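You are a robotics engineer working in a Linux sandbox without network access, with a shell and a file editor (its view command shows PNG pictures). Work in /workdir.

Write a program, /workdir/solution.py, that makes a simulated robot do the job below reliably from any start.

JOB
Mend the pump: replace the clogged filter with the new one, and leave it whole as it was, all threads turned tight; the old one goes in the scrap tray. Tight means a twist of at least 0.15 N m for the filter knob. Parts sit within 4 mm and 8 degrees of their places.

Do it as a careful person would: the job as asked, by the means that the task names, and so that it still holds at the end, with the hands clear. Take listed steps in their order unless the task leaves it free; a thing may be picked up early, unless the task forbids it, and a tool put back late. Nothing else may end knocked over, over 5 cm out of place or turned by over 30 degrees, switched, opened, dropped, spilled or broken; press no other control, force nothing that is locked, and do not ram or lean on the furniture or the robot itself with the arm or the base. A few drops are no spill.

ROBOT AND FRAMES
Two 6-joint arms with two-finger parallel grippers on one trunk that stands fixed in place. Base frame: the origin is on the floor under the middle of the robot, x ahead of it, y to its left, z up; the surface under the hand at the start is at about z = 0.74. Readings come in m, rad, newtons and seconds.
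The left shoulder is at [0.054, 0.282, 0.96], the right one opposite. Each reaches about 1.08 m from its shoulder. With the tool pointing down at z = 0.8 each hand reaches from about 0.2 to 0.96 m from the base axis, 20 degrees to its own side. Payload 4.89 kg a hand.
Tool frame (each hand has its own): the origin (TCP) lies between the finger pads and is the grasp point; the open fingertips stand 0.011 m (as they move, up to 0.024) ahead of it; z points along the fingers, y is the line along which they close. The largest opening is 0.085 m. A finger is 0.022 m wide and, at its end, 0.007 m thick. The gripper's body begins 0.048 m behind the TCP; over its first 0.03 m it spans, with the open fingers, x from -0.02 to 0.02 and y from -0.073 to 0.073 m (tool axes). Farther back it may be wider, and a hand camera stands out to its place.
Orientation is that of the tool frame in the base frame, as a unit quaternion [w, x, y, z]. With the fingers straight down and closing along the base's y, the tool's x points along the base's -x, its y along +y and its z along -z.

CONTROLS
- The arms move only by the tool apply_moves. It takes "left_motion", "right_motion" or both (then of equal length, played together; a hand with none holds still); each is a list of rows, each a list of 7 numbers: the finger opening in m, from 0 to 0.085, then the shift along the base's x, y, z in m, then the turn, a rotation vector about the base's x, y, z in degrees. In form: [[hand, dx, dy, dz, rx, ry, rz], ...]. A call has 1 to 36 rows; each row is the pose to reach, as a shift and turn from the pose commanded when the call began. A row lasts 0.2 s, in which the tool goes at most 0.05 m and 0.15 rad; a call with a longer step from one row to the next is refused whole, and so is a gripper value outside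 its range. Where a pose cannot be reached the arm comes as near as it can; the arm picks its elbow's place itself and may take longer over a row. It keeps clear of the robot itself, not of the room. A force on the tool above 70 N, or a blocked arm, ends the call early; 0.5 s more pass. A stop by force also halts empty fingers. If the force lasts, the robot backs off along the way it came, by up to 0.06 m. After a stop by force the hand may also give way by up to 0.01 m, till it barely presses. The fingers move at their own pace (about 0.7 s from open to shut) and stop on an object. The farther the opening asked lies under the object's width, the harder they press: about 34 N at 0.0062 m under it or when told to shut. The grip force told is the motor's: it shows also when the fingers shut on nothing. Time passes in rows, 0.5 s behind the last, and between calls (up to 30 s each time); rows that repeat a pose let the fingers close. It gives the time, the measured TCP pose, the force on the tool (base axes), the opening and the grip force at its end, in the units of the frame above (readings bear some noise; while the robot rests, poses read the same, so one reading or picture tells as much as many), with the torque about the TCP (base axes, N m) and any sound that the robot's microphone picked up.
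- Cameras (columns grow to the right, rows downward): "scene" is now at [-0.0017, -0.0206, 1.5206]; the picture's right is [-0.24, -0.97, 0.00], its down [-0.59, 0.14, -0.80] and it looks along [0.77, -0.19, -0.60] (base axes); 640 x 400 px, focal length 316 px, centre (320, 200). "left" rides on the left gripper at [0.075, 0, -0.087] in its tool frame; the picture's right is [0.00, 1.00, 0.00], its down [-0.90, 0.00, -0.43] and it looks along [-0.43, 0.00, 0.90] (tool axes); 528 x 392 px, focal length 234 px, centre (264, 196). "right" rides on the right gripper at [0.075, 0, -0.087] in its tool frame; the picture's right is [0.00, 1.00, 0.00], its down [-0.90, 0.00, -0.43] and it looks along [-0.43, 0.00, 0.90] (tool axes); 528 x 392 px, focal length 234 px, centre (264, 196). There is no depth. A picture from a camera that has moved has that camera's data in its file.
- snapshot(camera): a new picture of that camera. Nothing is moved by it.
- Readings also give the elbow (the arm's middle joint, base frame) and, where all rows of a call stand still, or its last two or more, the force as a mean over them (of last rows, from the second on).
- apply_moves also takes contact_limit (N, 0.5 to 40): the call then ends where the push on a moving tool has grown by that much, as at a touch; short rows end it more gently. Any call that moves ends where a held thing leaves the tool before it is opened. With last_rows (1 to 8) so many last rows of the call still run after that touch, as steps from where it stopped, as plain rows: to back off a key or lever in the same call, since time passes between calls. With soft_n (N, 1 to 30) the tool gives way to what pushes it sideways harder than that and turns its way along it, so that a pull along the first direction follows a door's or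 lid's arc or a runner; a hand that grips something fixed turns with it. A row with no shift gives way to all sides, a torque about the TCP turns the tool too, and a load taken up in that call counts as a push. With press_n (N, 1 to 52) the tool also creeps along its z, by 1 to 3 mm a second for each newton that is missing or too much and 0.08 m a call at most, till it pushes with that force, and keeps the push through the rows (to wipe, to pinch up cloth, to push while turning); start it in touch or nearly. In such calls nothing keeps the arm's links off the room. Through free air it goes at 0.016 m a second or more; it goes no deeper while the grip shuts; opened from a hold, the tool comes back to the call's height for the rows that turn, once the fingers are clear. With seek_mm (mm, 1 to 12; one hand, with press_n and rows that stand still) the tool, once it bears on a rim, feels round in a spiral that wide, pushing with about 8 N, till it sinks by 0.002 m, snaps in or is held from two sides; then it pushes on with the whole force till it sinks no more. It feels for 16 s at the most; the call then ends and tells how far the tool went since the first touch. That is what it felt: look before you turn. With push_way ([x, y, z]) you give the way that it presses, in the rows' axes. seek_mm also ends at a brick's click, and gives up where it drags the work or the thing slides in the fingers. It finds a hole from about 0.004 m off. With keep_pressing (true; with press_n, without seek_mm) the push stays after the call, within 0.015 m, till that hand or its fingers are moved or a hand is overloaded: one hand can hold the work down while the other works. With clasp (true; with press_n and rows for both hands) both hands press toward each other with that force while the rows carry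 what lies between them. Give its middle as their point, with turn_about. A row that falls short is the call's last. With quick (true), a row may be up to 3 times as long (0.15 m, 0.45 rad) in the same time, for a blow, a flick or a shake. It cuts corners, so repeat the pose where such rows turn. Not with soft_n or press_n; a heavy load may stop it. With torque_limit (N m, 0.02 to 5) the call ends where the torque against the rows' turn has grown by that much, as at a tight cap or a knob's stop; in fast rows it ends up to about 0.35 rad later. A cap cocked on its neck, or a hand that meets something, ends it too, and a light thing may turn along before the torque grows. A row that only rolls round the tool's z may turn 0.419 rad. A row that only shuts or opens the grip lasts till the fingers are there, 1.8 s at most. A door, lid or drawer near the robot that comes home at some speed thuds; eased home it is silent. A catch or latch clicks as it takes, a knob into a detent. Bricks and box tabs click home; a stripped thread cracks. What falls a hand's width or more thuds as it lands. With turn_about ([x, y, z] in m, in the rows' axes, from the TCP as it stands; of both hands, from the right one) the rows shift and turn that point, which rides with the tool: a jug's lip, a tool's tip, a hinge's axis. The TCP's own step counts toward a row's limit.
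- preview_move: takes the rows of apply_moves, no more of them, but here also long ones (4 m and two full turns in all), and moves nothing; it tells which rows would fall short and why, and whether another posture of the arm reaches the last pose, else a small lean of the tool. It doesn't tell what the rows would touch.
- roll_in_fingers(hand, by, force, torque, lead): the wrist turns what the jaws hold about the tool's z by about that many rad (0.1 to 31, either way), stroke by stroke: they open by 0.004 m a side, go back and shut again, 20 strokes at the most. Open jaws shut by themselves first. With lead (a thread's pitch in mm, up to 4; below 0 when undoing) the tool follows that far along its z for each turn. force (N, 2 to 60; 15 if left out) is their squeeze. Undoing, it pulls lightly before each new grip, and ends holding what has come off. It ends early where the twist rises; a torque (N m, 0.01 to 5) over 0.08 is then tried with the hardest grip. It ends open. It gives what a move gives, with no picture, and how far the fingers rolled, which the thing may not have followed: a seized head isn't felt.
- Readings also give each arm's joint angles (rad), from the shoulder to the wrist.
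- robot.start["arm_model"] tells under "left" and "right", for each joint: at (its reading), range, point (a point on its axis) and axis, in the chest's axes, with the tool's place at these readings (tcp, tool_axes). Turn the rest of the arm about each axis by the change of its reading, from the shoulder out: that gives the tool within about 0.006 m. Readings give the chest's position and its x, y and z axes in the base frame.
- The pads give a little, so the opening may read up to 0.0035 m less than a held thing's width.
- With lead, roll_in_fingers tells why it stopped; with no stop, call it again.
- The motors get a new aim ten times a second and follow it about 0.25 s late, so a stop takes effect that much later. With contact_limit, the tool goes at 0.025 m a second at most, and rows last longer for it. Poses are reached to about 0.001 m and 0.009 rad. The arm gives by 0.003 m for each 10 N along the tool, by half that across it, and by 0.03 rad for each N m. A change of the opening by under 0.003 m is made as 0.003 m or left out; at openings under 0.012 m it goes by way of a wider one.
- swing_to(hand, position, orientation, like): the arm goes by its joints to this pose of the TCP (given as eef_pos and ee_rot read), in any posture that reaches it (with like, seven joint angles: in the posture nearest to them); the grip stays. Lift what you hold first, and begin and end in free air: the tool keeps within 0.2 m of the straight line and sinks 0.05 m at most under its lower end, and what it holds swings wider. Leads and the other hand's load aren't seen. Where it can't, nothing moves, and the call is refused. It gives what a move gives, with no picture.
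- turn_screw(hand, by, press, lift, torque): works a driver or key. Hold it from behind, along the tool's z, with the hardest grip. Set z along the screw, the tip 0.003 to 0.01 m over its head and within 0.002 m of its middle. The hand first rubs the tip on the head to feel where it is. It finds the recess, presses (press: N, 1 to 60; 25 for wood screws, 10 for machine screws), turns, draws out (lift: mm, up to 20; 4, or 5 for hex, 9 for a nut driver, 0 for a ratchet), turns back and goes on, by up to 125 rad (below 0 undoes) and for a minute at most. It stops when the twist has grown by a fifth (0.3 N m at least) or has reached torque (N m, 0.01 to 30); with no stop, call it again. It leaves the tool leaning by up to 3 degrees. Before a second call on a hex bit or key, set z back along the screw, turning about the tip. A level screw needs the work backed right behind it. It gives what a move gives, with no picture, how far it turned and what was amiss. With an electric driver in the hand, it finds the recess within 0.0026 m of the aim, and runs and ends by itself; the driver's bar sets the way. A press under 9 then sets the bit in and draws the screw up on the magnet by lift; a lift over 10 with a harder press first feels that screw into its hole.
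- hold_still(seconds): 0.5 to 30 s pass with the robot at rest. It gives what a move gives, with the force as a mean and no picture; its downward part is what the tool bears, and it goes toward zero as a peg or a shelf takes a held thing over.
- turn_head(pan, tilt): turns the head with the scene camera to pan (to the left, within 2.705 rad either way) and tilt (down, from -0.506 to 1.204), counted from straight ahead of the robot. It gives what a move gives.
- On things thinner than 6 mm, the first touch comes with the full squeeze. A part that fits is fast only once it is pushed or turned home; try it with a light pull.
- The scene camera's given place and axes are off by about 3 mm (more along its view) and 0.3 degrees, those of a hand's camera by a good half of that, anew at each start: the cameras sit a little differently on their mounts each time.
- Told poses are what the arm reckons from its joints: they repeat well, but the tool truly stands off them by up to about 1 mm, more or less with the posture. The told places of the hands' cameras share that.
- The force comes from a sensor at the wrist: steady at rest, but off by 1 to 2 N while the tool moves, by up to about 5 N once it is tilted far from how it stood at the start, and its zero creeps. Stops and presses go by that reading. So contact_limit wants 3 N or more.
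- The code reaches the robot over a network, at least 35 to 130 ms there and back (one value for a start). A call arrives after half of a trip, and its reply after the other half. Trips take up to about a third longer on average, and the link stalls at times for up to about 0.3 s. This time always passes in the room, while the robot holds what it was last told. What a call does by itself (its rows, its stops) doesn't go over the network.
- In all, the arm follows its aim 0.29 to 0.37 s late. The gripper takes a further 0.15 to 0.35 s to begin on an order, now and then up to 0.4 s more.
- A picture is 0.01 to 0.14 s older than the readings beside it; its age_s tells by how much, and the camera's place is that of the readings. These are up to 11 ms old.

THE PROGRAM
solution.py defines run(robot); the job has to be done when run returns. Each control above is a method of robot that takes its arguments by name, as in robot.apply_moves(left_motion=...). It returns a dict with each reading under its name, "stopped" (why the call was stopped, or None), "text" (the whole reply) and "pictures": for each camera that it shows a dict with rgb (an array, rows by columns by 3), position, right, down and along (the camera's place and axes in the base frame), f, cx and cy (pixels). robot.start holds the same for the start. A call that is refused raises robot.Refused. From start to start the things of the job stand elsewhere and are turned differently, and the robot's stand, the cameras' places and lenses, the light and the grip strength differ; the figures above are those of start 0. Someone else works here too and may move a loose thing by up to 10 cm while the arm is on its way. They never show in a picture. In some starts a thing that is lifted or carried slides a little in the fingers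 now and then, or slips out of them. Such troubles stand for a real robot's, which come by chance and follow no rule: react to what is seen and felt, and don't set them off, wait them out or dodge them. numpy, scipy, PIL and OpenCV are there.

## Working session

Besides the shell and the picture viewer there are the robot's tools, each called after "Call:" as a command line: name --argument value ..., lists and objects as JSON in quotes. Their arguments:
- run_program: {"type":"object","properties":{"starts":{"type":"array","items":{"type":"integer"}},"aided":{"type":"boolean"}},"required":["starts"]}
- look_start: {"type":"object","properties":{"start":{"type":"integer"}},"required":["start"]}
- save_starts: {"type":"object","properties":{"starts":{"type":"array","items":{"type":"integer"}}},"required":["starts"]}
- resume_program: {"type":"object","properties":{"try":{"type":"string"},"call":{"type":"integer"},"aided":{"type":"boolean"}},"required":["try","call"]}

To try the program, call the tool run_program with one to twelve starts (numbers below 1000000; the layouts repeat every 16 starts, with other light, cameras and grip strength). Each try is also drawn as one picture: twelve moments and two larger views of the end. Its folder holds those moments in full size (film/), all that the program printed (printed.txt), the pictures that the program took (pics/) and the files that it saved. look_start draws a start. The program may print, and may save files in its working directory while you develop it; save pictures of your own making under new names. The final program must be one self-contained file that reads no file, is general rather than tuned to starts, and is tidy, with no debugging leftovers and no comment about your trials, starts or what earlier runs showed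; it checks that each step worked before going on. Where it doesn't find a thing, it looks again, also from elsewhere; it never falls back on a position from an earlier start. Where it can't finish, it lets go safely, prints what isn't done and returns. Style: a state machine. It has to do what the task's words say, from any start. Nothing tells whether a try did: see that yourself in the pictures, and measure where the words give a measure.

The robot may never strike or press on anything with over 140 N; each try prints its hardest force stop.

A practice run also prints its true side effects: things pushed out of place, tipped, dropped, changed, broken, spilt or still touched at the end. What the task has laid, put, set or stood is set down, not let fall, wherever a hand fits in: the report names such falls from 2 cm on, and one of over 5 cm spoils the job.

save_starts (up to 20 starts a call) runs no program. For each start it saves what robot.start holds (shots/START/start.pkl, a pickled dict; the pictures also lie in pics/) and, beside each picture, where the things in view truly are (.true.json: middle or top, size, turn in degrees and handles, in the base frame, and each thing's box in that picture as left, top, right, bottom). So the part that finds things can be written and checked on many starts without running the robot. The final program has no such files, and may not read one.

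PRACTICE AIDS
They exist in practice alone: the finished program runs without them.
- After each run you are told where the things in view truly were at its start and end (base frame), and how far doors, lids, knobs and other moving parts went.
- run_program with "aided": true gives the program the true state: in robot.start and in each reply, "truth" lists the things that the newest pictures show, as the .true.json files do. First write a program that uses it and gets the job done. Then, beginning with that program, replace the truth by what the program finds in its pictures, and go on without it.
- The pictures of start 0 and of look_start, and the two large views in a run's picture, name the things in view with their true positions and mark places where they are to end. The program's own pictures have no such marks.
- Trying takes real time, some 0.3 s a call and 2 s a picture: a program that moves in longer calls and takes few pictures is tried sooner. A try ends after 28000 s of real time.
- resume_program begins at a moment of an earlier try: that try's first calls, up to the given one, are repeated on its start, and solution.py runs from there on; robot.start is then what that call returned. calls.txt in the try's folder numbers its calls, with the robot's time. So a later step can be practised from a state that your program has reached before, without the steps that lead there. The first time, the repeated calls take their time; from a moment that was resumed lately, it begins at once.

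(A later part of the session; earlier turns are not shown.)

```bash
cd /workdir && cat dev/ctl.py
```

```text
# ---------------------------------------------------------------- moving

DOWN = np.diag([-1., 1., -1.])      # tool axes in a hand frame: the base frame, for a hand that points down
WIDE = .085
BRISK, GENTLE, CREEP = .04, .01, .003   # metres a row


class Setback(Exception):
    """A step did not work out; the job goes on from a fresh look."""


class GiveUp(Exception):
    """The job cannot be finished."""


class Stance(NamedTuple):
    """A TCP pose: yaw about the vertical, then a forward tilt of the fingers, in degrees."""
    position: np.ndarray
    yaw: float = 0.
    tilt: float = 0.

    @property
    def frame(self):
        return Rotation.from_euler('ZY', [self.yaw, -self.tilt], degrees=True).as_matrix()

    def shifted(self, by):
        return self._replace(position=self.position + by)

    def raised(self, by):
        return self.shifted(by * UP)

    def carry(self, points):
        """Base coordinates of points given in the hand frame."""
        return self.position + points @ self.frame.T

    def toward(self, goal, pace, swing=7.):
        """Even steps to the goal."""
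        count = int(max(1, np.ceil(np.linalg.norm(goal.position - self.position) / pace),
                        np.ceil(np.hypot(goal.yaw - self.yaw, goal.tilt - self.tilt) / swing)))
        return [Stance(*(a + (b - a) * i / count for a, b in zip(self, goal))) for i in range(1, count + 1)]


@dataclass
class Load:
    """What a hand holds, in the hand frame."""
    part: Part
    pose: Pose
    jaws: Jaws
    marks: np.ndarray = None    # where it showed in the picture when it was gripped
    caged: bool = False         # the cage may hang under the end plate
    slid: bool = False

    @property
    def shape(self):
        """The part as the fingers leave it: felt is squashed between them."""
        squash = (self.jaws.holding + .001) / (2 * self.part.radius) if self.part in (OLD, NEW) else 1.
        return replace(self.part, points=self.part.points * [1, squash, 1])

    @property
    def points(self):
        points = placed(self.shape.points[::4], self.pose)
        return np.vstack([points, placed(CAGE.points[::4], cage_under(self.pose))]) if self.caged else points

    @property
    def margin(self):
        """Room to leave under it."""
        return .024 if self.slid else .01


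def cage_under(plate):
    return Pose(plate.centre - plate.axis * (PLATE.height + CAGE.height) / 2, plate.axis)


def lattice(x, y, z, cell):
    return corners(*(np.linspace(a, b, int(np.ceil((b - a) / cell)) + 1) for a, b in (x, y, z)))


@lru_cache
def gripper_body(opening):
    """Points that fill the fingers, the gripper, its camera and the wrist (hand frame)."""
    tip, half = tip_ahead(opening), opening / 2
    side = np.vstack([lattice((-.011, .011), (half, half + .007), (tip - .007, tip), .008),
                      lattice((-.011, .011), (half, half + .013), (tip - .04, tip - .007), .012),
                      lattice((-.018, .018), (half, half + .033), (tip - .055, tip - .043), .012),
                      lattice((-.02, .02), (0, .075), (-.1, -.06), .02)])
    return np.vstack([side, side * [1, -1, 1], lattice((-.057, .04), (-.038, .038), (-.2, -.08), .025),
                      lattice((.04, .1), (-.02, .02), (-.125, -.08), .02),
                      lattice((-.05, .05), (-.05, .05), (-.36, -.22), .035)]) @ DOWN


class Hand:
    """One arm: its reach, its moves, its camera and its load."""

    def __init__(self, robot, side):
        self.robot, self.side, self.reply = robot, side, robot.start
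        model, chest = robot.start['arm_model'][side], np.array(robot.start['chest position'])
        joints, axes = np.array(model['point']) + chest, np.array(model['axis'])
        self.shoulder, self.sense = joints[0], np.sign(axes[0][2])
        self.offset = (joints[6] - joints[0]) @ axes[1]
        self.arm = sum(np.linalg.norm(np.cross(joints[b] - joints[a], axes[1])) for a, b in ((1, 3), (3, 4)))
        self.wrist = abs((joints[6] - joints[5]) @ axes[5])
        self.tool = abs((np.array(model['tcp']) + chest - joints[5]) @ axes[6])
        self.rest = Stance(np.array([.48, np.copysign(.42, self.shoulder[1]), 1.08]))
        self.opening, self.load, self.mount = WIDE, None, np.zeros(3)
        self.resync()

    def read(self, name):
        return np.array(self.reply[f'{self.side}_{name}'])

    @property
    def position(self):
        return self.read('eef_pos')

    @property
    def frame(self):
        return Rotation.from_quat(np.roll(self.read('ee_rot'), -1)).as_matrix() @ DOWN

    def resync(self):
        """Take the measured pose for the commanded one."""
        frame, joints = self.frame, np.degrees(self.read('joint angles'))
        yaw, near = np.degrees(np.arctan2(-frame[0, 1], frame[1, 1])), self.sense * (joints[0] - joints[6])
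        tilt = np.degrees(np.arctan2(frame[2, 0], frame[2, 2]))
        self.aim, self.aim_frame = Stance(self.position, near + (yaw - near + 180) % 360 - 180, tilt), frame

    def heading(self, wrist):
        """Direction (rad) of the arm's plane that puts the wrist at this place."""
        way = wrist - self.shoulder
        return np.arctan2(way[1], way[0]) - np.arcsin(np.clip(self.offset / np.hypot(*way[:2]), -1, 1))

    def unwound(self, stance):
        """The same stance with its yaw counted within the wrist's range."""
        near = np.degrees(self.heading(stance.position))
        return stance._replace(yaw=near + (stance.yaw - near + 180) % 360 - 180)

    def slack(self, stance):
        """How far a stance lies inside the arm's reach and the wrist's range; below 0 if outside."""
        frame = stance.frame
        wrist = stance.position + self.tool * frame[:, 2]
        heading = self.heading(wrist)
        normal = np.array([-np.sin(heading), np.cos(heading), 0])
        link = unit(np.cross(normal, frame[:, 2]))
        stretch = np.linalg.norm(wrist - self.shoulder - self.offset * normal - self.wrist * link)
        roll = max(abs(np.arctan2(link @ frame[:, 1], link @ frame[:, 0])),
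                   abs(np.radians(stance.yaw) - self.heading(stance.position)))
        own_side = stance.position[1] * np.sign(self.shoulder[1])
        return min(self.arm - stretch, stretch - .25, own_side + .26, .2 * (2.8 - roll), .3 * (.85 - abs(normal @ frame[:, 2])))

    def call(self, control, **arguments):
        """Run one control; gives why it stopped, if it did."""
        self.reply = getattr(self.robot, control)(**arguments)
        return self.reply['stopped']

    def play(self, steps, **options):
        rows = [[self.opening, *(step.position - self.aim.position),
                 *Rotation.from_matrix(step.frame @ self.aim_frame.T).as_rotvec(degrees=True)] for step in steps]
        stopped = self.call('apply_moves', **{f'{self.side}_motion': np.array(rows).tolist()}, **options)
        if stopped:
            self.resync()
        else:
            self.aim, self.aim_frame = steps[-1], steps[-1].frame
        return stopped

    def move(self, way, pace=GENTLE, **options):
        """Go through the stances; gives whether something stopped the hand on the way."""
        steps = [self.aim]
        for goal in way:
            steps += steps[-1].toward(goal, pace)
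        steps = steps[1:] + steps[-1:]
        stopped = None
        while steps and not stopped:
            stopped, steps = self.play(steps[:36], **options), steps[36:]
            self.check_grip('left the tool' in (stopped or ''))
        if not stopped and not options:
            error = self.position - self.aim.position
            self.aim = self.aim.shifted(error if np.linalg.norm(error) > .003 else .4 * error)
        return bool(stopped)

    def feel(self, goal, force=4., pace=CREEP):
        """Move until the goal or a touch; gives the way that is left."""
        self.move([goal], pace, contact_limit=force)
        return float(np.linalg.norm(goal.position - self.position))

    def grip(self, opening):
        if abs(opening - self.opening) > .001:
            self.opening = opening
            self.play([self.aim])

    def wait(self, seconds):
        self.call('hold_still', seconds=seconds)

    def holds(self, jaws):
        return abs(self.read('gripper_width') - jaws.holding) < .003 and self.read('grip_force') > .7

    def check_grip(self, gone=False):
        if self.load and (gone or self.read('gripper_width') < self.load.jaws.holding - .004):
            part, self.load = self.load.part, None
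            raise Setback(f'the {part.name} slipped out of the fingers')

    def body(self):
        points = gripper_body(self.opening if self.load is None else self.load.jaws.holding)
        return points if self.load is None else np.vstack([points, self.load.points])

    def carried(self):
        """The load's pose in the base frame."""
        return Pose(self.position + self.frame @ self.load.pose.centre, self.frame @ self.load.pose.axis)

    def lowest(self):
        return (self.position + self.load.points @ self.frame.T)[:, 2].min()

    def stance_for(self, load, place, level, yaw, tilt):
        """The stance that puts a load over a place with its underside on a level."""
        frame = Stance(place, yaw, tilt).frame
        lowest = (load.points @ frame.T)[:, 2].min()
        return self.unwound(Stance((place - frame @ load.pose.centre) * FLAT + (level - lowest) * UP, yaw, tilt))

    def look(self):
        tool = self.frame @ DOWN
        picture = Picture(self.robot.snapshot(camera=self.side)['pictures'][self.side], tool @ self.mount)
        return picture.without(*(self.position + body @ tool.T for body in gripper_shades(self.read('gripper_width'))))

    def track(self, picture):
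        """Where the ends of the load show in the picture, and whether they were made out."""
        picture, shape = picture.seen_from(self.position, self.frame), self.load.shape
        pose, score = fit(picture, shape, self.load.pose, [.002 * EX, .001 * EY, .002 * UP], [.05 * EY], bore=True)
        marks = picture.project(placed(corners([0], [0], [-shape.height / 2, shape.height / 2]), pose))
        holed = facing_end(picture, pose) in shape.bores and bore_darkness(picture, shape, pose) > .25
        return marks, holed or score > .45

    def take_hold(self, part, pose, jaws):
        """Note how a part that rests at this pose sits in the shut fingers."""
        picture, frame = self.look(), self.frame
        centre = (pose.centre - self.position) @ frame
        self.load = Load(part, Pose(centre * [1, 0, 1], pose.axis @ frame), jaws)
        level = [shift @ frame for shift in level_shifts(.002)]
        found, score = fit(picture.seen_from(self.position, frame), self.load.shape, self.load.pose, level, bore=True)
        if score > .4:
            self.load.pose = found
        self.load.marks = self.track(picture)[0]

    def check_load(self):
        """Look whether the load has slid in the fingers; gives the picture."""
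        picture = self.look()
        marks, clear = self.track(picture)
        if not clear or np.linalg.norm(marks - self.load.marks, axis=1).max() > 3:
            self.load.slid = True
            self.check_grip(not self.holds(self.load.jaws))
        return picture

    def cage_hangs(self, picture):
        """Whether the cage has come along under the end plate in the fingers."""
        picture = picture.seen_from(self.position, self.frame).without(placed(1.08 * PLATE.points, self.load.pose))
        return fit(picture, CAGE, cage_under(self.load.pose), level_shifts(.001), reach=3.)[1] > .4


def jaws_for(part, pose):
    return PLATE_RIM if part is PLATE and pose.axis[2] < 0 else part.jaws


def bearing(direction):
    return np.degrees(np.arctan2(direction[1], direction[0]))


def grasp_stance(part, pose, yaw, tilt):
    """The stance that puts the pads on a resting part from above."""
    frame = Stance(pose.centre, yaw, tilt).frame
    tips = underside(part, pose) + (part.radius - .008 if lying(pose) else part.tips) + .011 * abs(frame[2, 0])
    point = (pose.centre - .008 * frame[:, 2]) * FLAT + tips * UP
    return Stance(point + tip_ahead(jaws_for(part, pose).holding) * frame[:, 2], yaw, tilt)


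def tipping_stance(part, pose, yaw, tilts):
    """The slanted grip that keeps the fingertips off the table both before and after the part is tipped."""
    point = pose.centre + .005 * UP * (part is PLATE)
    heights = np.array([point[2] - underside(part, pose), part.height / 2 if lying(pose) else part.radius])
    sin, cos = np.sin(np.radians(tilts)), np.cos(np.radians(tilts))
    aside, depth = np.linalg.solve(np.stack([sin, -cos], 1), .002 - heights + .011 * abs(sin))
    tips = [np.clip(aside, -.005, .005), 0, tip_ahead(jaws_for(part, pose).holding) - min(depth, .008)]
    return Stance(point + Stance(point, yaw, tilts[0]).frame @ tips, yaw, tilts[0])


# ---------------------------------------------------------------- the bench

class Bench:
    """Where things were last seen, and the room that they leave."""

    def __init__(self, pump, tray):
        self.pump, self.tray = pump, tray
        self.stack = [OLD, CAGE, PLATE, KNOB]
        self.loose = {}

    def in_tray(self, place, room=.05):
        return np.abs(place - self.tray)[:2].max() < room

    def level(self, place):
        if self.in_tray(place):
            return TRAY_FLOOR
        return BOARD if (np.abs(place - self.pump)[:2] < (.095, .26)).all() else TABLE

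    def levels(self, place, reach):
        return {self.level(place + offset) for offset in circle(reach, 0, 8)}

    def in_the_open(self, place):
        """Whether a loose part can rest here: on the table, and neither in the nest nor behind the leaflet."""
        x, y = np.abs(place - self.pump)[:2] * [np.sign(place[0] - self.pump[0]), 1]
        return -.4 < x < (.11 if y < .33 else .3) and y < .62 and max(abs(x), y) > .045

    def covered(self):
        """Whether the end plate stands on the cage, off the pump."""
        return PLATE in self.loose and CAGE in self.loose and span(self.loose[PLATE].centre, self.loose[CAGE].centre) < .01

    def note(self, part, pose):
        self.loose[part] = pose
        if part is PLATE and underside(part, pose) > self.level(pose.centre) + .03:
            self.loose[CAGE] = cage_under(pose)

    def clearance(self, points, above=0., but=()):
        """Least distance from the points to the things whose tops lie above a level."""
        q, z = points - self.pump, points[:, 2]

        def square(offset):
            return np.abs(offset[:, :2]).max(1)

        columns = [(np.full(len(z), -1.), TABLE), (np.maximum(abs(q[:, 0]) - .095, abs(q[:, 1]) - .26), BOARD),
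                   (square(q) - .041, NEST_TOP), (square(q) - .028, BODY_TOP), (square(q - .042 * EX) - .015, .81),
                   (np.hypot(q[:, 0], q[:, 1]) - .025, .889 if KNOB in self.stack else ROD_TIP),
                   (abs(square(points - self.tray) - .052) - .003, .776)]
        for part, pose in self.loose.items():
< truncated lines 330-599 >
...grip(load.jaws.open)
        return load, pose

    def set_down(self, place, yaw, tilt):
        """Lower the load onto a place until it bears, let go and draw back."""
        hand, level = self.hand, self.bench.level(place)
        self.travel(hand.stance_for(hand.load, place, level, yaw, tilt).raised(hand.load.margin + .002))
        if hand.load.caged:
            hand.load.caged = hand.cage_hangs(hand.look())
        goal = hand.stance_for(hand.load, place, level, yaw, tilt)
        for _ in range(2):
            left = hand.feel(goal.raised(-.006), 3.5)
            if left < .01:
                break
        if left > .006 + hand.load.margin:
            raise Setback(f'something is in the way of the {hand.load.part.name}')
        load, pose = self.release()
        axis = unit(pose.axis * FLAT) if lying(pose) else np.sign(pose.axis[2]) * UP
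        z = level + CAGE.height * load.caged + (load.part.radius if lying(pose) else load.part.height / 2)
        self.bench.note(load.part, Pose(pose.centre * FLAT + z * UP, axis))
        hand.move([hand.aim.raised(.045)], .02)

    def slide_down(self, level):
        """Lower the load along the rod, trying a little to each side where it snags; gives whether it got down."""
        hand = self.hand
        middle = hand.aim.position * FLAT
        for offset in [None, *circle(.0009, 0, 4), *circle(.0017, 0, 8)]:
            if offset is not None:
                above = hand.aim.raised(.002)
                hand.move([above, above._replace(position=middle + offset + above.position * UP)], CREEP)
            hand.feel(hand.aim.raised(level - .003 - hand.lowest()), 3.)
            if hand.lowest() < level + .002:
                return True
        return False

    def overview(self, place):
        """A picture of the surroundings of a place from well above it."""
        hand = max(self.hands, key=lambda h: 0.1 * (h is self.main) - abs(place[1] - h.shoulder[1]) / 3)
        stance = Stance(place * FLAT + [-.06, 0, 1.03])
        while hand.slack(stance) < .01 and stance.position[0] > .4:
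            stance = stance.shifted(-.02 * EX)
        self.use(hand)
        self.travel(stance, WIDE)
        return hand.look()

    def scene(self):
        return Picture(self.robot.snapshot(camera='scene')['pictures']['scene'])

    def vantage_points(self):
        """Pictures in which to look for a part, from the pump outward."""
        for y, x in product((0., .35, -.35), (0., -.2)):
            place = self.bench.pump + [x, y, 0]
            yield self.overview(place), place

    def locate_pump(self, picture):
        pump, score = pump_by_label(picture, self.bench.pump)
        if score > .5:
            self.bench.pump = pump
        return score > .5

    # -- states

    def find_pump(self):
        for hand in self.hands:
            hand.move([hand.rest], BRISK)
        for pan in (None, 0., .35, -.35):
            if pan is not None:
                self.robot.turn_head(pan=pan, tilt=.75)
            picture = self.scene()
            pump, likeness = find_pump(picture, .75 * EX, .5)
            tray = find_tray(picture, pump, .45)
            if likeness > .4 and tray is not None:
                self.bench = Bench(pump, tray)
                self.main = max(self.hands, key=lambda h: h.slack(Stance(pump + .93 * UP)))
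                return State.CALIBRATE
        raise GiveUp('the pump and the scrap tray were not found')

    def calibrate(self):
        """Turn the camera round the pump to learn the pump's axis and how the camera sits on the hand."""
        bench, hand = self.bench, self.main
        pump, likeness = find_pump(self.overview(bench.pump), bench.pump, .12)
        if likeness < .35:
            raise Setback('the pump is not where it seemed to be')
        bench.pump, views = pump, []
        for yaw, z in ((0, .98), (80, .935), (-80, .935), (0, .92)):
            self.travel(Stance(pump + z * UP, yaw), WIDE)
            picture = hand.look().without(placed(KNOB.points * [1.25, 1.25, 1], standing(KNOB, pump, KNOB.seat)))
            views.append((picture, hand.frame @ DOWN))
        pump, mount, score = calibrate(views, pump)
        if score < .5:
            raise Setback('the end plate was not made out')
        bench.pump, hand.mount, self.calibrated = pump, hand.mount + mount, True
        return State.INSPECT

    def inspect(self):
        """See what is on the pump and choose the next step."""
        bench = self.bench
        self.use(self.main)
        for offset in ([0, 0, .93], [-.02, 0, .95], [-.04, 0, .93]):
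            self.travel(Stance(bench.pump + offset), WIDE)
            picture = self.main.look()
            if self.locate_pump(picture):
                break
        else:
            raise Setback('the pump was not made out')
        tray = find_tray(picture, bench.tray, .15)
        bench.tray = bench.tray if tray is None else tray
        bench.stack = bench.read_stack(picture)
        for part in bench.stack:
            bench.loose.pop(part, None)
        for part in [OLD] + MENDED:
            if part not in bench.stack and part not in bench.loose:
                self.part = part
                return State.SEARCH
        if OLD in bench.loose and not bench.in_tray(bench.loose[OLD].centre, .04):
            return State.SCRAP
        if bench.stack != MENDED[:len(bench.stack)]:
            return State.UNSCREW if bench.stack[-1] is KNOB else State.TAKE_OFF
        if bench.stack != MENDED:
            return State.FETCH
        return State.FINISH if self.tight else State.TIGHTEN

    def search(self):
        part = self.part
        for least in (.65, .5):
            for picture, place in self.vantage_points():
                for score, pose in self.bench.sightings(picture, part, place, .32):
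                    if score > least and not any(part is p and span(pose.centre, place) < .02 for p, place in self.refuted):
                        self.bench.note(part, pose)
                        return State.INSPECT
            self.refuted.clear()
        raise GiveUp(f'the {part.name} was not found')

    def unscrew(self):
        hand, pose = self.main, standing(KNOB, self.bench.pump, KNOB.seat)
        self.close_in(KNOB, pose, grasp_stance(KNOB, pose, 0, 0))
        self.tight, start = False, hand.position
        for force in (20, 20, 30, 40):
            stopped = hand.call('roll_in_fingers', hand=hand.side, by=-31, force=force, lead=-1.)
            hand.resync()
            hand.opening = float(hand.read('gripper_width'))
            if stopped and 'come off' in stopped:
                break
        if not (stopped and 'come off' in stopped and hand.holds(KNOB.jaws)):
            raise Setback('the knob did not come off its thread')
        hand.opening = KNOB.jaws.shut
        hand.take_hold(KNOB, Pose(pose.centre + (hand.position[2] - start[2] - .001) * UP, UP), KNOB.jaws)
        self.bench.stack.pop()
        self.lift_off_rod()
        return State.PARK

    def take_off(self):
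        part = self.bench.stack[-1]
        pose = standing(part, self.bench.pump, part.seat)
        self.close_in(part, pose, grasp_stance(part, pose, 0, 0))
        self.clasp(part, pose)
        self.bench.stack.pop()
        self.hand.load.caged = part is PLATE and CAGE in self.bench.stack
        self.lift_off_rod()
        return State.SCRAP if part is OLD else State.PARK

    def park(self):
        """Stand the load on a free place where the hand that needs it next can take it."""
        hand, tilt = self.hand, round(self.hand.aim.tilt)
        takers = self.hands if hand.load.part is OLD else [self.main]
        for place, yaw in product(self.free_places(), (0, 90, -90, 150, -150)):
            stance = hand.stance_for(hand.load, place, TABLE, yaw, tilt)
            if hand.slack(stance.raised(.06)) > .02 and all(h.slack(Stance(place + .86 * UP)) > .02 for h in takers):
                self.set_down(place, yaw, tilt)
                return State.INSPECT
        raise GiveUp(f'there is no room for the {hand.load.part.name}')

    def scrap(self):
        if self.hand.load is None:
            self.pick_up(OLD, *self.plan_grasp(OLD, self.examine(OLD)))
        hand, tilt = self.hand, round(self.hand.aim.tilt)
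        if self.tray_stance(hand, hand.load, tilt) is None:
            return State.PARK
        self.set_down(self.bench.tray, 0, tilt)
        return State.INSPECT

    def fetch(self):
        """Pick up the next part of the pump; it is fitted only from an upright, unslid grip of the main hand."""
        wanted = MENDED[len(self.bench.stack)]
        part = self.part = PLATE if wanted is CAGE and self.bench.covered() else wanted
        pose = self.examine(part)
        if part is not wanted and not self.bench.covered() or part is CAGE and self.bench.covered():
            return State.FETCH
        if pose.axis[2] < .9:
            return State.STAND_UP
        hand, stance = self.plan_grasp(part, pose)
        self.pick_up(part, hand, stance)
        ready = hand is self.main and stance.tilt == 0 and not hand.load.slid and (part is wanted or hand.load.caged)
        return State.FIT if ready else State.PARK

    def stand_up(self):
        """Tip a toppled part a quarter turn toward upright, or first move it to where there is room for that."""
        part = self.part
        pose = self.bench.loose[part]
        plan = self.plan_tip(part, pose)
        if plan:
            hand, stance, tilt = plan
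            self.pick_up(part, hand, stance)
            self.set_down(pose.centre, stance.yaw, tilt)
            return State.FETCH
        hand, stance = self.plan_grasp(part, pose)
        self.pick_up(part, hand, stance)
        for place, yaw in product(self.free_places()[::-1], (0, 45, -45, 90, -90, 135, -135)):
            goal = hand.stance_for(hand.load, place, TABLE, yaw, stance.tilt)
            there = Pose(goal.carry(hand.load.pose.centre), goal.frame @ hand.load.pose.axis)
            if hand.slack(goal.raised(.06)) > .02 and self.plan_tip(part, there):
                self.set_down(place, yaw, stance.tilt)
                return State.FETCH
        return State.PARK

    def fit(self):
        """Bring the load over the rod, line it up by the picture and lower it home."""
        hand, bench, load = self.hand, self.bench, self.hand.load
        self.travel(hand.stance_for(load, bench.pump, ROD_TIP + .012, 0, 0))
        picture = hand.check_load()
        if load.slid or not self.locate_pump(picture) or load.caged and not hand.cage_hangs(picture):
            return State.PARK
        for gap in (.006, .002):
            miss = (bench.pump - hand.carried().centre) * FLAT
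            hand.feel(hand.aim.shifted(miss + (ROD_TIP + gap - hand.lowest()) * UP))
        if load.part is KNOB:
            hand.feel(hand.aim.raised(-.008))
            hand.load = None
            bench.stack.append(KNOB)
            return State.TIGHTEN
        if load.part is NEW and self.slide_down(ROD_TIP - .015):
            hand.check_load()
        if load.slid or not self.slide_down(CAGE.seat if load.caged else load.part.seat):
            self.lift_off_rod()
            return State.PARK
        bench.stack += [CAGE] * load.caged + [load.part]
        self.release()
        hand.move([Stance(hand.aim.position * FLAT + .92 * UP)], .02)
        return State.INSPECT

    def tighten(self):
        """Run the knob down its thread, then turn it by hand until the wrist feels the twist."""
        hand, pose = self.main, standing(KNOB, self.bench.pump, KNOB.seat)
        if hand.position[2] > .91:
            self.close_in(KNOB, pose, grasp_stance(KNOB, pose, 0, 0).raised(.002))
        for _ in range(3):
            stopped = hand.call('roll_in_fingers', hand=hand.side, by=31, force=20, lead=1., torque=.2)
            hand.resync()
            hand.opening = float(hand.read('gripper_width'))
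            if stopped:
                break
        hand.grip(KNOB.jaws.open + .005)
        hand.move([hand.aim.raised(.03)])
        self.close_in(KNOB, pose, grasp_stance(KNOB, pose, 0, 0))
        hand.grip(KNOB.jaws.shut)
        hand.wait(1.)
        zero, twist = -hand.read('ft_torque')[2], 0.
        while twist < self.TWIST and hand.aim.yaw > -100:
            hand.play([hand.aim._replace(yaw=hand.aim.yaw - 3)] * 2)
            twist = hand.read('ft_torque')[2] + zero
        self.tight = twist >= self.TWIST and hand.holds(KNOB.jaws)
        hand.grip(KNOB.jaws.open)
        hand.move([hand.aim.raised(.035)])
        return State.INSPECT if self.tight else State.UNSCREW

    def recover(self):
        """After a setback: stand a load down, or open and rise, and let things come to rest."""
        hand = self.hand
        if not self.calibrated:
            return State.FIND_PUMP
        if hand.load:
            hand.load.slid = True
            hand.move([hand.aim.raised(.02)])
            return State.PARK
        hand.grip(min(WIDE, max(hand.opening, float(hand.read('gripper_width')) + .02)))
        hand.move([hand.aim.raised(.04)], .02)
        hand.wait(2.)
        return State.INSPECT

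    def finish(self):
        """See that the clogged filter lies in the tray, and take the hands away."""
        bench = self.bench
        picture = self.overview((bench.pump + bench.tray) / 2)
        tray = find_tray(picture, bench.tray, .2)
        bench.tray = bench.tray if tray is None else tray
        sightings = bench.sightings(picture, OLD, bench.tray, .08)
        if not any(score > .5 and bench.in_tray(pose.centre, .04) for score, pose in sightings):
            del bench.loose[OLD]
            return State.INSPECT
        self.travel(self.hand.rest)
        return State.DONE

    # -- giving up

    def let_go(self):
        """Set down what is still held and lift the hand away."""
        hand = self.hand
        if hand is None:
            return
        if hand.load:
            hand.load = None
            hand.feel(hand.aim.raised(TABLE + .02 - hand.position[2]), pace=GENTLE)
        hand.grip(min(WIDE, float(hand.read('gripper_width')) + .02))
        hand.move([hand.aim._replace(position=hand.aim.position * FLAT + .96 * UP), hand.rest], .02)

    def undone(self):
        stack, loose = (self.bench.stack, self.bench.loose) if self.bench else ([], {})
        steps = [f'fitting the {part.name}' for i, part in enumerate(MENDED) if stack[:i + 1] != MENDED[:i + 1]]
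        if OLD not in loose or not self.bench.in_tray(loose[OLD].centre):
            steps.insert(0, 'scrapping the clogged filter')
        return steps + ['tightening the knob'] * (not self.tight)


def run(robot):
    job = Job(robot)
    try:
        job.run()
        print('The pump is mended and the clogged filter is in the scrap tray.')
    except GiveUp as reason:
        print(f'Giving up: {reason}. Not done: {", ".join(job.undone()) or "the last check"}.')
        with suppress(robot.Refused):
            job.let_go()
```

```bash
cd /workdir && sed -n 325,605p dev/ctl.py
```

```text
        columns = [(np.full(len(z), -1.), TABLE), (np.maximum(abs(q[:, 0]) - .095, abs(q[:, 1]) - .26), BOARD),
                   (square(q) - .041, NEST_TOP), (square(q) - .028, BODY_TOP), (square(q - .042 * EX) - .015, .81),
                   (np.hypot(q[:, 0], q[:, 1]) - .025, .889 if KNOB in self.stack else ROD_TIP),
                   (abs(square(points - self.tray) - .052) - .003, .776)]
        for part, pose in self.loose.items():
            if part not in but:
                reach = np.hypot(part.radius, part.height / 2 * lying(pose))
                columns.append((np.linalg.norm((points - pose.centre)[:, :2], axis=1) - reach,
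                                2 * pose.centre[2] - underside(part, pose)))
        leaflet = np.maximum(.89 * (.113 - q[:, 0]) + .45 * (z - TABLE), abs(q[:, 1]) - .31)
        return min(leaflet.min(), *(np.maximum(aside, z - top).min() for aside, top in columns if top > above))

    def masked(self, picture, but):
        """The picture without the pump and the parts whose places are known."""
        pump = [corners((-.042, .042), (-.042, .042), (BOARD, NEST_TOP)), corners((-.029, .029), (-.029, .029), (NEST_TOP, BODY_TOP)),
                corners((.028, .058), (-.01, .01), (.785, .808)), corners((-.004, .004), (-.004, .004), (BODY_TOP, ROD_TIP))]
        parts = [(part, standing(part, self.pump, part.seat)) for part in self.stack]
        parts += [(part, pose) for part, pose in self.loose.items() if part is not but and {part, but} != {PLATE, CAGE}]
        return picture.without(*(self.pump + body for body in pump), *(placed(part.points, pose) for part, pose in parts))

    def sightings(self, picture, part, middle, reach):
        """(score, pose) of what may be the loose part round a place, best first."""
        picture, steps, guesses, found = self.masked(picture, part), np.arange(-reach, reach + .01, TILE), [], []
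        rises = (0, CAGE.height) if part is PLATE and CAGE not in self.stack else (0,)
        for tile in filter(picture.shows, middle * FLAT + corners(steps, steps, [BOARD])):
            for level, rise in product(self.levels(tile, .7 * TILE), rises):
                for pose in resting_poses(part, tile, level + rise)[:1 if rise else None]:
                    measure, pose = best_in_tile(picture, part, pose)
                    if self.in_the_open(pose.centre) and level in self.levels(pose.centre, .008):
                        guesses.append((measure, level, pose))
        for _, level, pose in sorted(guesses, key=lambda guess: -guess[0])[:40]:
            pose, score = settle(picture, part, pose)
            allowance = .25 if part is KNOB and level == BOARD else 0.   # there its edges drown in its shadow
            if self.in_the_open(pose.centre) and level in self.levels(pose.centre, .004):
                found.append(((score + allowance) * standout(picture, part, pose, np.zeros((1, 3)))[0] ** .5, pose))
        return sorted(found, key=lambda sighting: -sighting[0])

    def read_stack(self, picture):
        """What is on the rod, from the bottom up; a filter inside the cage is taken from memory."""
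        def score(part):
            pose = standing(part, self.pump, part.seat + .002 * (part is KNOB))
            return fit(picture, part, pose, level_shifts(.0005) + [.0015 * UP], reach=4.)[1]

        stack = []
        for part, least in ((KNOB, .4), (PLATE, .55), (CAGE, .3)):
            if score(part) > (least if stack or part is not CAGE else .6):
                stack.insert(0, part)
                picture = picture.without(placed(1.08 * part.points, standing(part, self.pump, part.seat)))
        if stack:
            return [part for part in self.stack if part in (OLD, NEW)] + stack
        if score(OLD) < .6:
            return []
        return [OLD if soiled(picture, OLD, standing(OLD, self.pump, OLD.seat)) else NEW]


# ---------------------------------------------------------------- the job

class State(Enum):
    FIND_PUMP = auto()
    CALIBRATE = auto()
    INSPECT = auto()
    SEARCH = auto()
    UNSCREW = auto()
    TAKE_OFF = auto()
    PARK = auto()
    SCRAP = auto()
    FETCH = auto()
    STAND_UP = auto()
    FIT = auto()
    TIGHTEN = auto()
    RECOVER = auto()
    FINISH = auto()
    DONE = auto()


class Job:
    """The state machine: each state is the method of its name and gives the next state."""

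    MOST_STEPS, MOST_SETBACKS = 200, 25
    TWIST = .25     # N m on the knob

    def __init__(self, robot):
        self.robot = robot
        self.hands = [Hand(robot, 'left'), Hand(robot, 'right')]
        self.main = self.hand = self.bench = self.part = None
        self.tight = self.calibrated = False
        self.refuted, self.misses = [], []

    def run(self):
        state, setbacks = State.FIND_PUMP, 0
        for _ in range(self.MOST_STEPS):
            try:
                state = getattr(self, state.name.lower())()
            except (Setback, self.robot.Refused) as setback:
                print(f'Setback: {setback}')
                state, setbacks = State.RECOVER, setbacks + 1
            if state is State.DONE:
                return
            if setbacks > self.MOST_SETBACKS:
                break
        raise GiveUp('too many setbacks')

    # -- ways and plans

    def use(self, hand):
        """Make this the working hand; the other one goes out of its way."""
        if self.hand not in (None, hand):
            self.travel(self.hand.rest)
        self.hand = hand

    def travel(self, goal, opening=None):
        """Take the working hand to a stance over all that stands between; a load is kept low."""
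        hand = self.hand
        margin = hand.load.margin - .002 if hand.load else .01
        hand.opening = opening or hand.opening
        body, way = hand.body(), [hand.aim] + hand.aim.toward(goal, .015)
        heights = np.array([step.position[2] for step in way])
        if hand.load:
            heights[1:-1] = heights.min()
        for i, step in enumerate(way):
            points = step.carry(body) - step.position[2] * UP
            while heights[i] < 1.1 and self.bench.clearance(points + heights[i] * UP) < margin:
                heights[i] += .004
        apart = np.abs(np.subtract.outer(range(len(way)), range(len(way))))
        heights = (heights - .02 * np.maximum(apart - 1, 0)).max(1)
        way = [step.raised(z - step.position[2]) for step, z in zip(way, heights)]
        if hand.load:
            blocked = hand.move(way + [goal], .02, contact_limit=10)
        else:
            blocked = hand.move(way[:-1:2] + [way[-1], goal], BRISK)
        if blocked or np.linalg.norm(hand.position - goal.position) > .02 or np.abs(hand.frame - goal.frame).max() > .06:
            hand.resync()
            raise Setback('the hand did not get where it was sent')
        if np.linalg.norm(hand.position - goal.position) > .003:
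            hand.move([goal])

    def merit(self, hand, part, pose, stances):
        """How well a hand can work at these stances by a loose part; None if it cannot."""
        slack = min(hand.slack(stance.raised(rise)) for stance in stances for rise in (0, .06))
        if slack < .006:
            return None
        body, floor = gripper_body(jaws_for(part, pose).open), underside(part, pose) + .003
        room = min(self.bench.clearance(stance.carry(body), floor, [part]) for stance in stances)
        tried = sum(p is part and h is hand and abs(yaw - stances[0].yaw) < 25 for p, h, yaw in self.misses)
        return None if room < -.004 else 1000 * min(room, .012) + 100 * min(slack, .03) + 2 * (hand is self.main) - 2 * tried

    def plan_grasp(self, part, pose):
        """The best hand and stance to pick a loose part up from above."""
        yaws = bearing(pose.axis) + np.array([0, 180]) if lying(pose) else range(-180, 180, 15)
        plans = []
        for hand, yaw, tilt in product(self.hands, yaws, (0, 12, 24, -12, -24)[:5 if lying(pose) else 3]):
            stance = hand.unwound(grasp_stance(part, pose, yaw, tilt))
            merit = self.merit(hand, part, pose, [stance])
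            if merit is not None:
                if part is OLD:
                    direct = self.tray_stance(hand, self.load_at(part, pose, stance), tilt) is not None
                else:
                    direct = hand is self.main and tilt == 0
                plans.append((merit + 5 * direct - .015 * abs(stance.yaw) - .3 * abs(tilt), hand, stance))
        if not plans:
            self.forget(part)
            raise Setback(f'the {part.name} lies where no hand gets at it')
        return max(plans, key=lambda plan: plan[0])[1:]

    def plan_tip(self, part, pose):
        """The best hand, stance and final tilt to tip a toppled part over where it lies, or None."""
        turns = ((-62, 48),) if part is PLATE else ((35, -55), (-55, 35))
        plans = []
        for hand, tilts in product(self.hands, turns):
            for yaw in [bearing(-np.sign(tilts[0]) * pose.axis)] if lying(pose) else range(-180, 180, 30):
                stance = hand.unwound(tipping_stance(part, pose, yaw, tilts))
                after = hand.stance_for(self.load_at(part, pose, stance), pose.centre, underside(part, pose), yaw, tilts[1])
                merit = self.merit(hand, part, pose, [stance, stance._replace(tilt=0).raised(.02), after])
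                if merit is not None and merit > 12:
                    plans.append((merit - .015 * abs(stance.yaw), hand, stance, tilts[1]))
        return max(plans, key=lambda plan: plan[0])[1:] if plans else None

    @staticmethod
    def load_at(part, pose, stance):
        return Load(part, Pose((pose.centre - stance.position) @ stance.frame, pose.axis @ stance.frame), jaws_for(part, pose))

    def tray_stance(self, hand, load, tilt):
        """The stance in which a hand sets its load into the tray, or None if it cannot reach."""
        stance = hand.stance_for(load, self.bench.tray, TRAY_FLOOR, 0, tilt)
        return stance if min(hand.slack(stance), hand.slack(stance.raised(.06))) > .008 else None

    def free_places(self):
        """Places on the table in front of the board that are clear of the other parts, nearest first."""
        places = [self.bench.pump + [x, y, 0] for x in (-.15, -.24) for y in (0, .09, -.09, .18, -.18)]
        return [place for place in places if all(span(place, pose.centre) > .085 for pose in self.bench.loose.values())]

    # -- handling

    def forget(self, part):
        self.refuted.append((part, self.bench.loose.pop(part).centre))

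    def examine(self, part):
        """Look at a loose part from close by until it is seen at rest where it was expected."""
        for _ in range(8):
            pose = self.bench.loose[part]
            hand, stance = self.plan_grasp(part, pose)
            self.use(hand)
            self.travel(stance.raised(.045), jaws_for(part, pose).open)
            sightings = self.bench.sightings(hand.look(), part, pose.centre, .16)
            if not sightings or sightings[0][0] < .5:
                self.forget(part)
                raise Setback(f'the {part.name} is not where it was')
            found = sightings[0][1]
            self.bench.note(part, found)
            if np.linalg.norm(found.centre - pose.centre) < .003 and abs(found.axis @ pose.axis) > .99:
                return found
            hand.wait(1.)
        raise Setback(f'the {part.name} does not keep still')

    def close_in(self, part, pose, stance):
        """Bring the open fingers down round a part."""
        self.travel(stance.raised(.045), jaws_for(part, pose).open)
        if self.hand.feel(stance, 6., GENTLE) > .003:
            raise Setback(f'the fingers met something above the {part.name}')

    def clasp(self, part, pose):
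        hand, jaws = self.hand, jaws_for(part, pose)
        hand.grip(jaws.shut)
        hand.wait(2.)
        if not hand.holds(jaws):
            raise Setback(f'the fingers did not get the {part.name}')
        hand.take_hold(part, pose, jaws)

    def pick_up(self, part, hand, stance):
        """Grip a loose part and lift it a little."""
        pose = self.bench.loose[part]
        self.use(hand)
        self.misses.append((part, hand, stance.yaw))
        self.close_in(part, pose, stance)
        found, score = fit(hand.look(), part, pose, level_shifts(.002) + [.001 * UP], reach=8.)
        if score < .35 or span(found.centre, pose.centre) > .004:
            raise Setback(f'the {part.name} has moved')
        self.clasp(part, pose)
        covered = part is PLATE and self.bench.covered()
        del self.bench.loose[part]
        hand.move([hand.aim.raised(.05 if covered else .018)])
        picture = hand.check_load()
        self.misses.pop()
        if covered and hand.cage_hangs(picture):
            hand.load.caged = True
            del self.bench.loose[CAGE]

    def pump_rests(self, picture):
        """Whether the label or the end plate shows where it would with the pump down in its nest."""
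        place = self.bench.pump
        pump, score = pump_by_label(picture, place)
        if score > .55 and span(pump, place) < .0025:
            return True
        picture = picture.without(placed(1.1 * self.hand.load.part.points, self.hand.carried()))
        return fit(picture, PLATE, standing(PLATE, place, PLATE.seat), level_shifts(.0005), reach=3.)[1] > .55

    def lift_off_rod(self):
        """Draw the held part straight up; the pump is light, so see first that it does not come along."""
        hand = self.hand
        hand.move([hand.aim.raised(.012)])
        if not self.pump_rests(hand.check_load()):
            hand.feel(hand.aim.raised(-.016), 5.)
            raise Setback(f'the pump came up with the {self.release()[0].part.name}')
        for _ in range(3):
            rise = ROD_TIP + hand.load.margin - hand.lowest()
            if rise < .002:
                return
            hand.move([hand.aim.raised(rise)])
            hand.check_load()

    def release(self):
        """Open the fingers; gives what they held and where it was."""
        hand = self.hand
        load, pose, hand.load = hand.load, hand.carried(), None
        hand.grip(load.jaws.open)
        return load, pose

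    def set_down(self, place, yaw, tilt):
        """Lower the load onto a place until it bears, let go and draw back."""
        hand, level = self.hand, self.bench.level(place)
        self.travel(hand.stance_for(hand.load, place, level, yaw, tilt).raised(hand.load.margin + .002))
```

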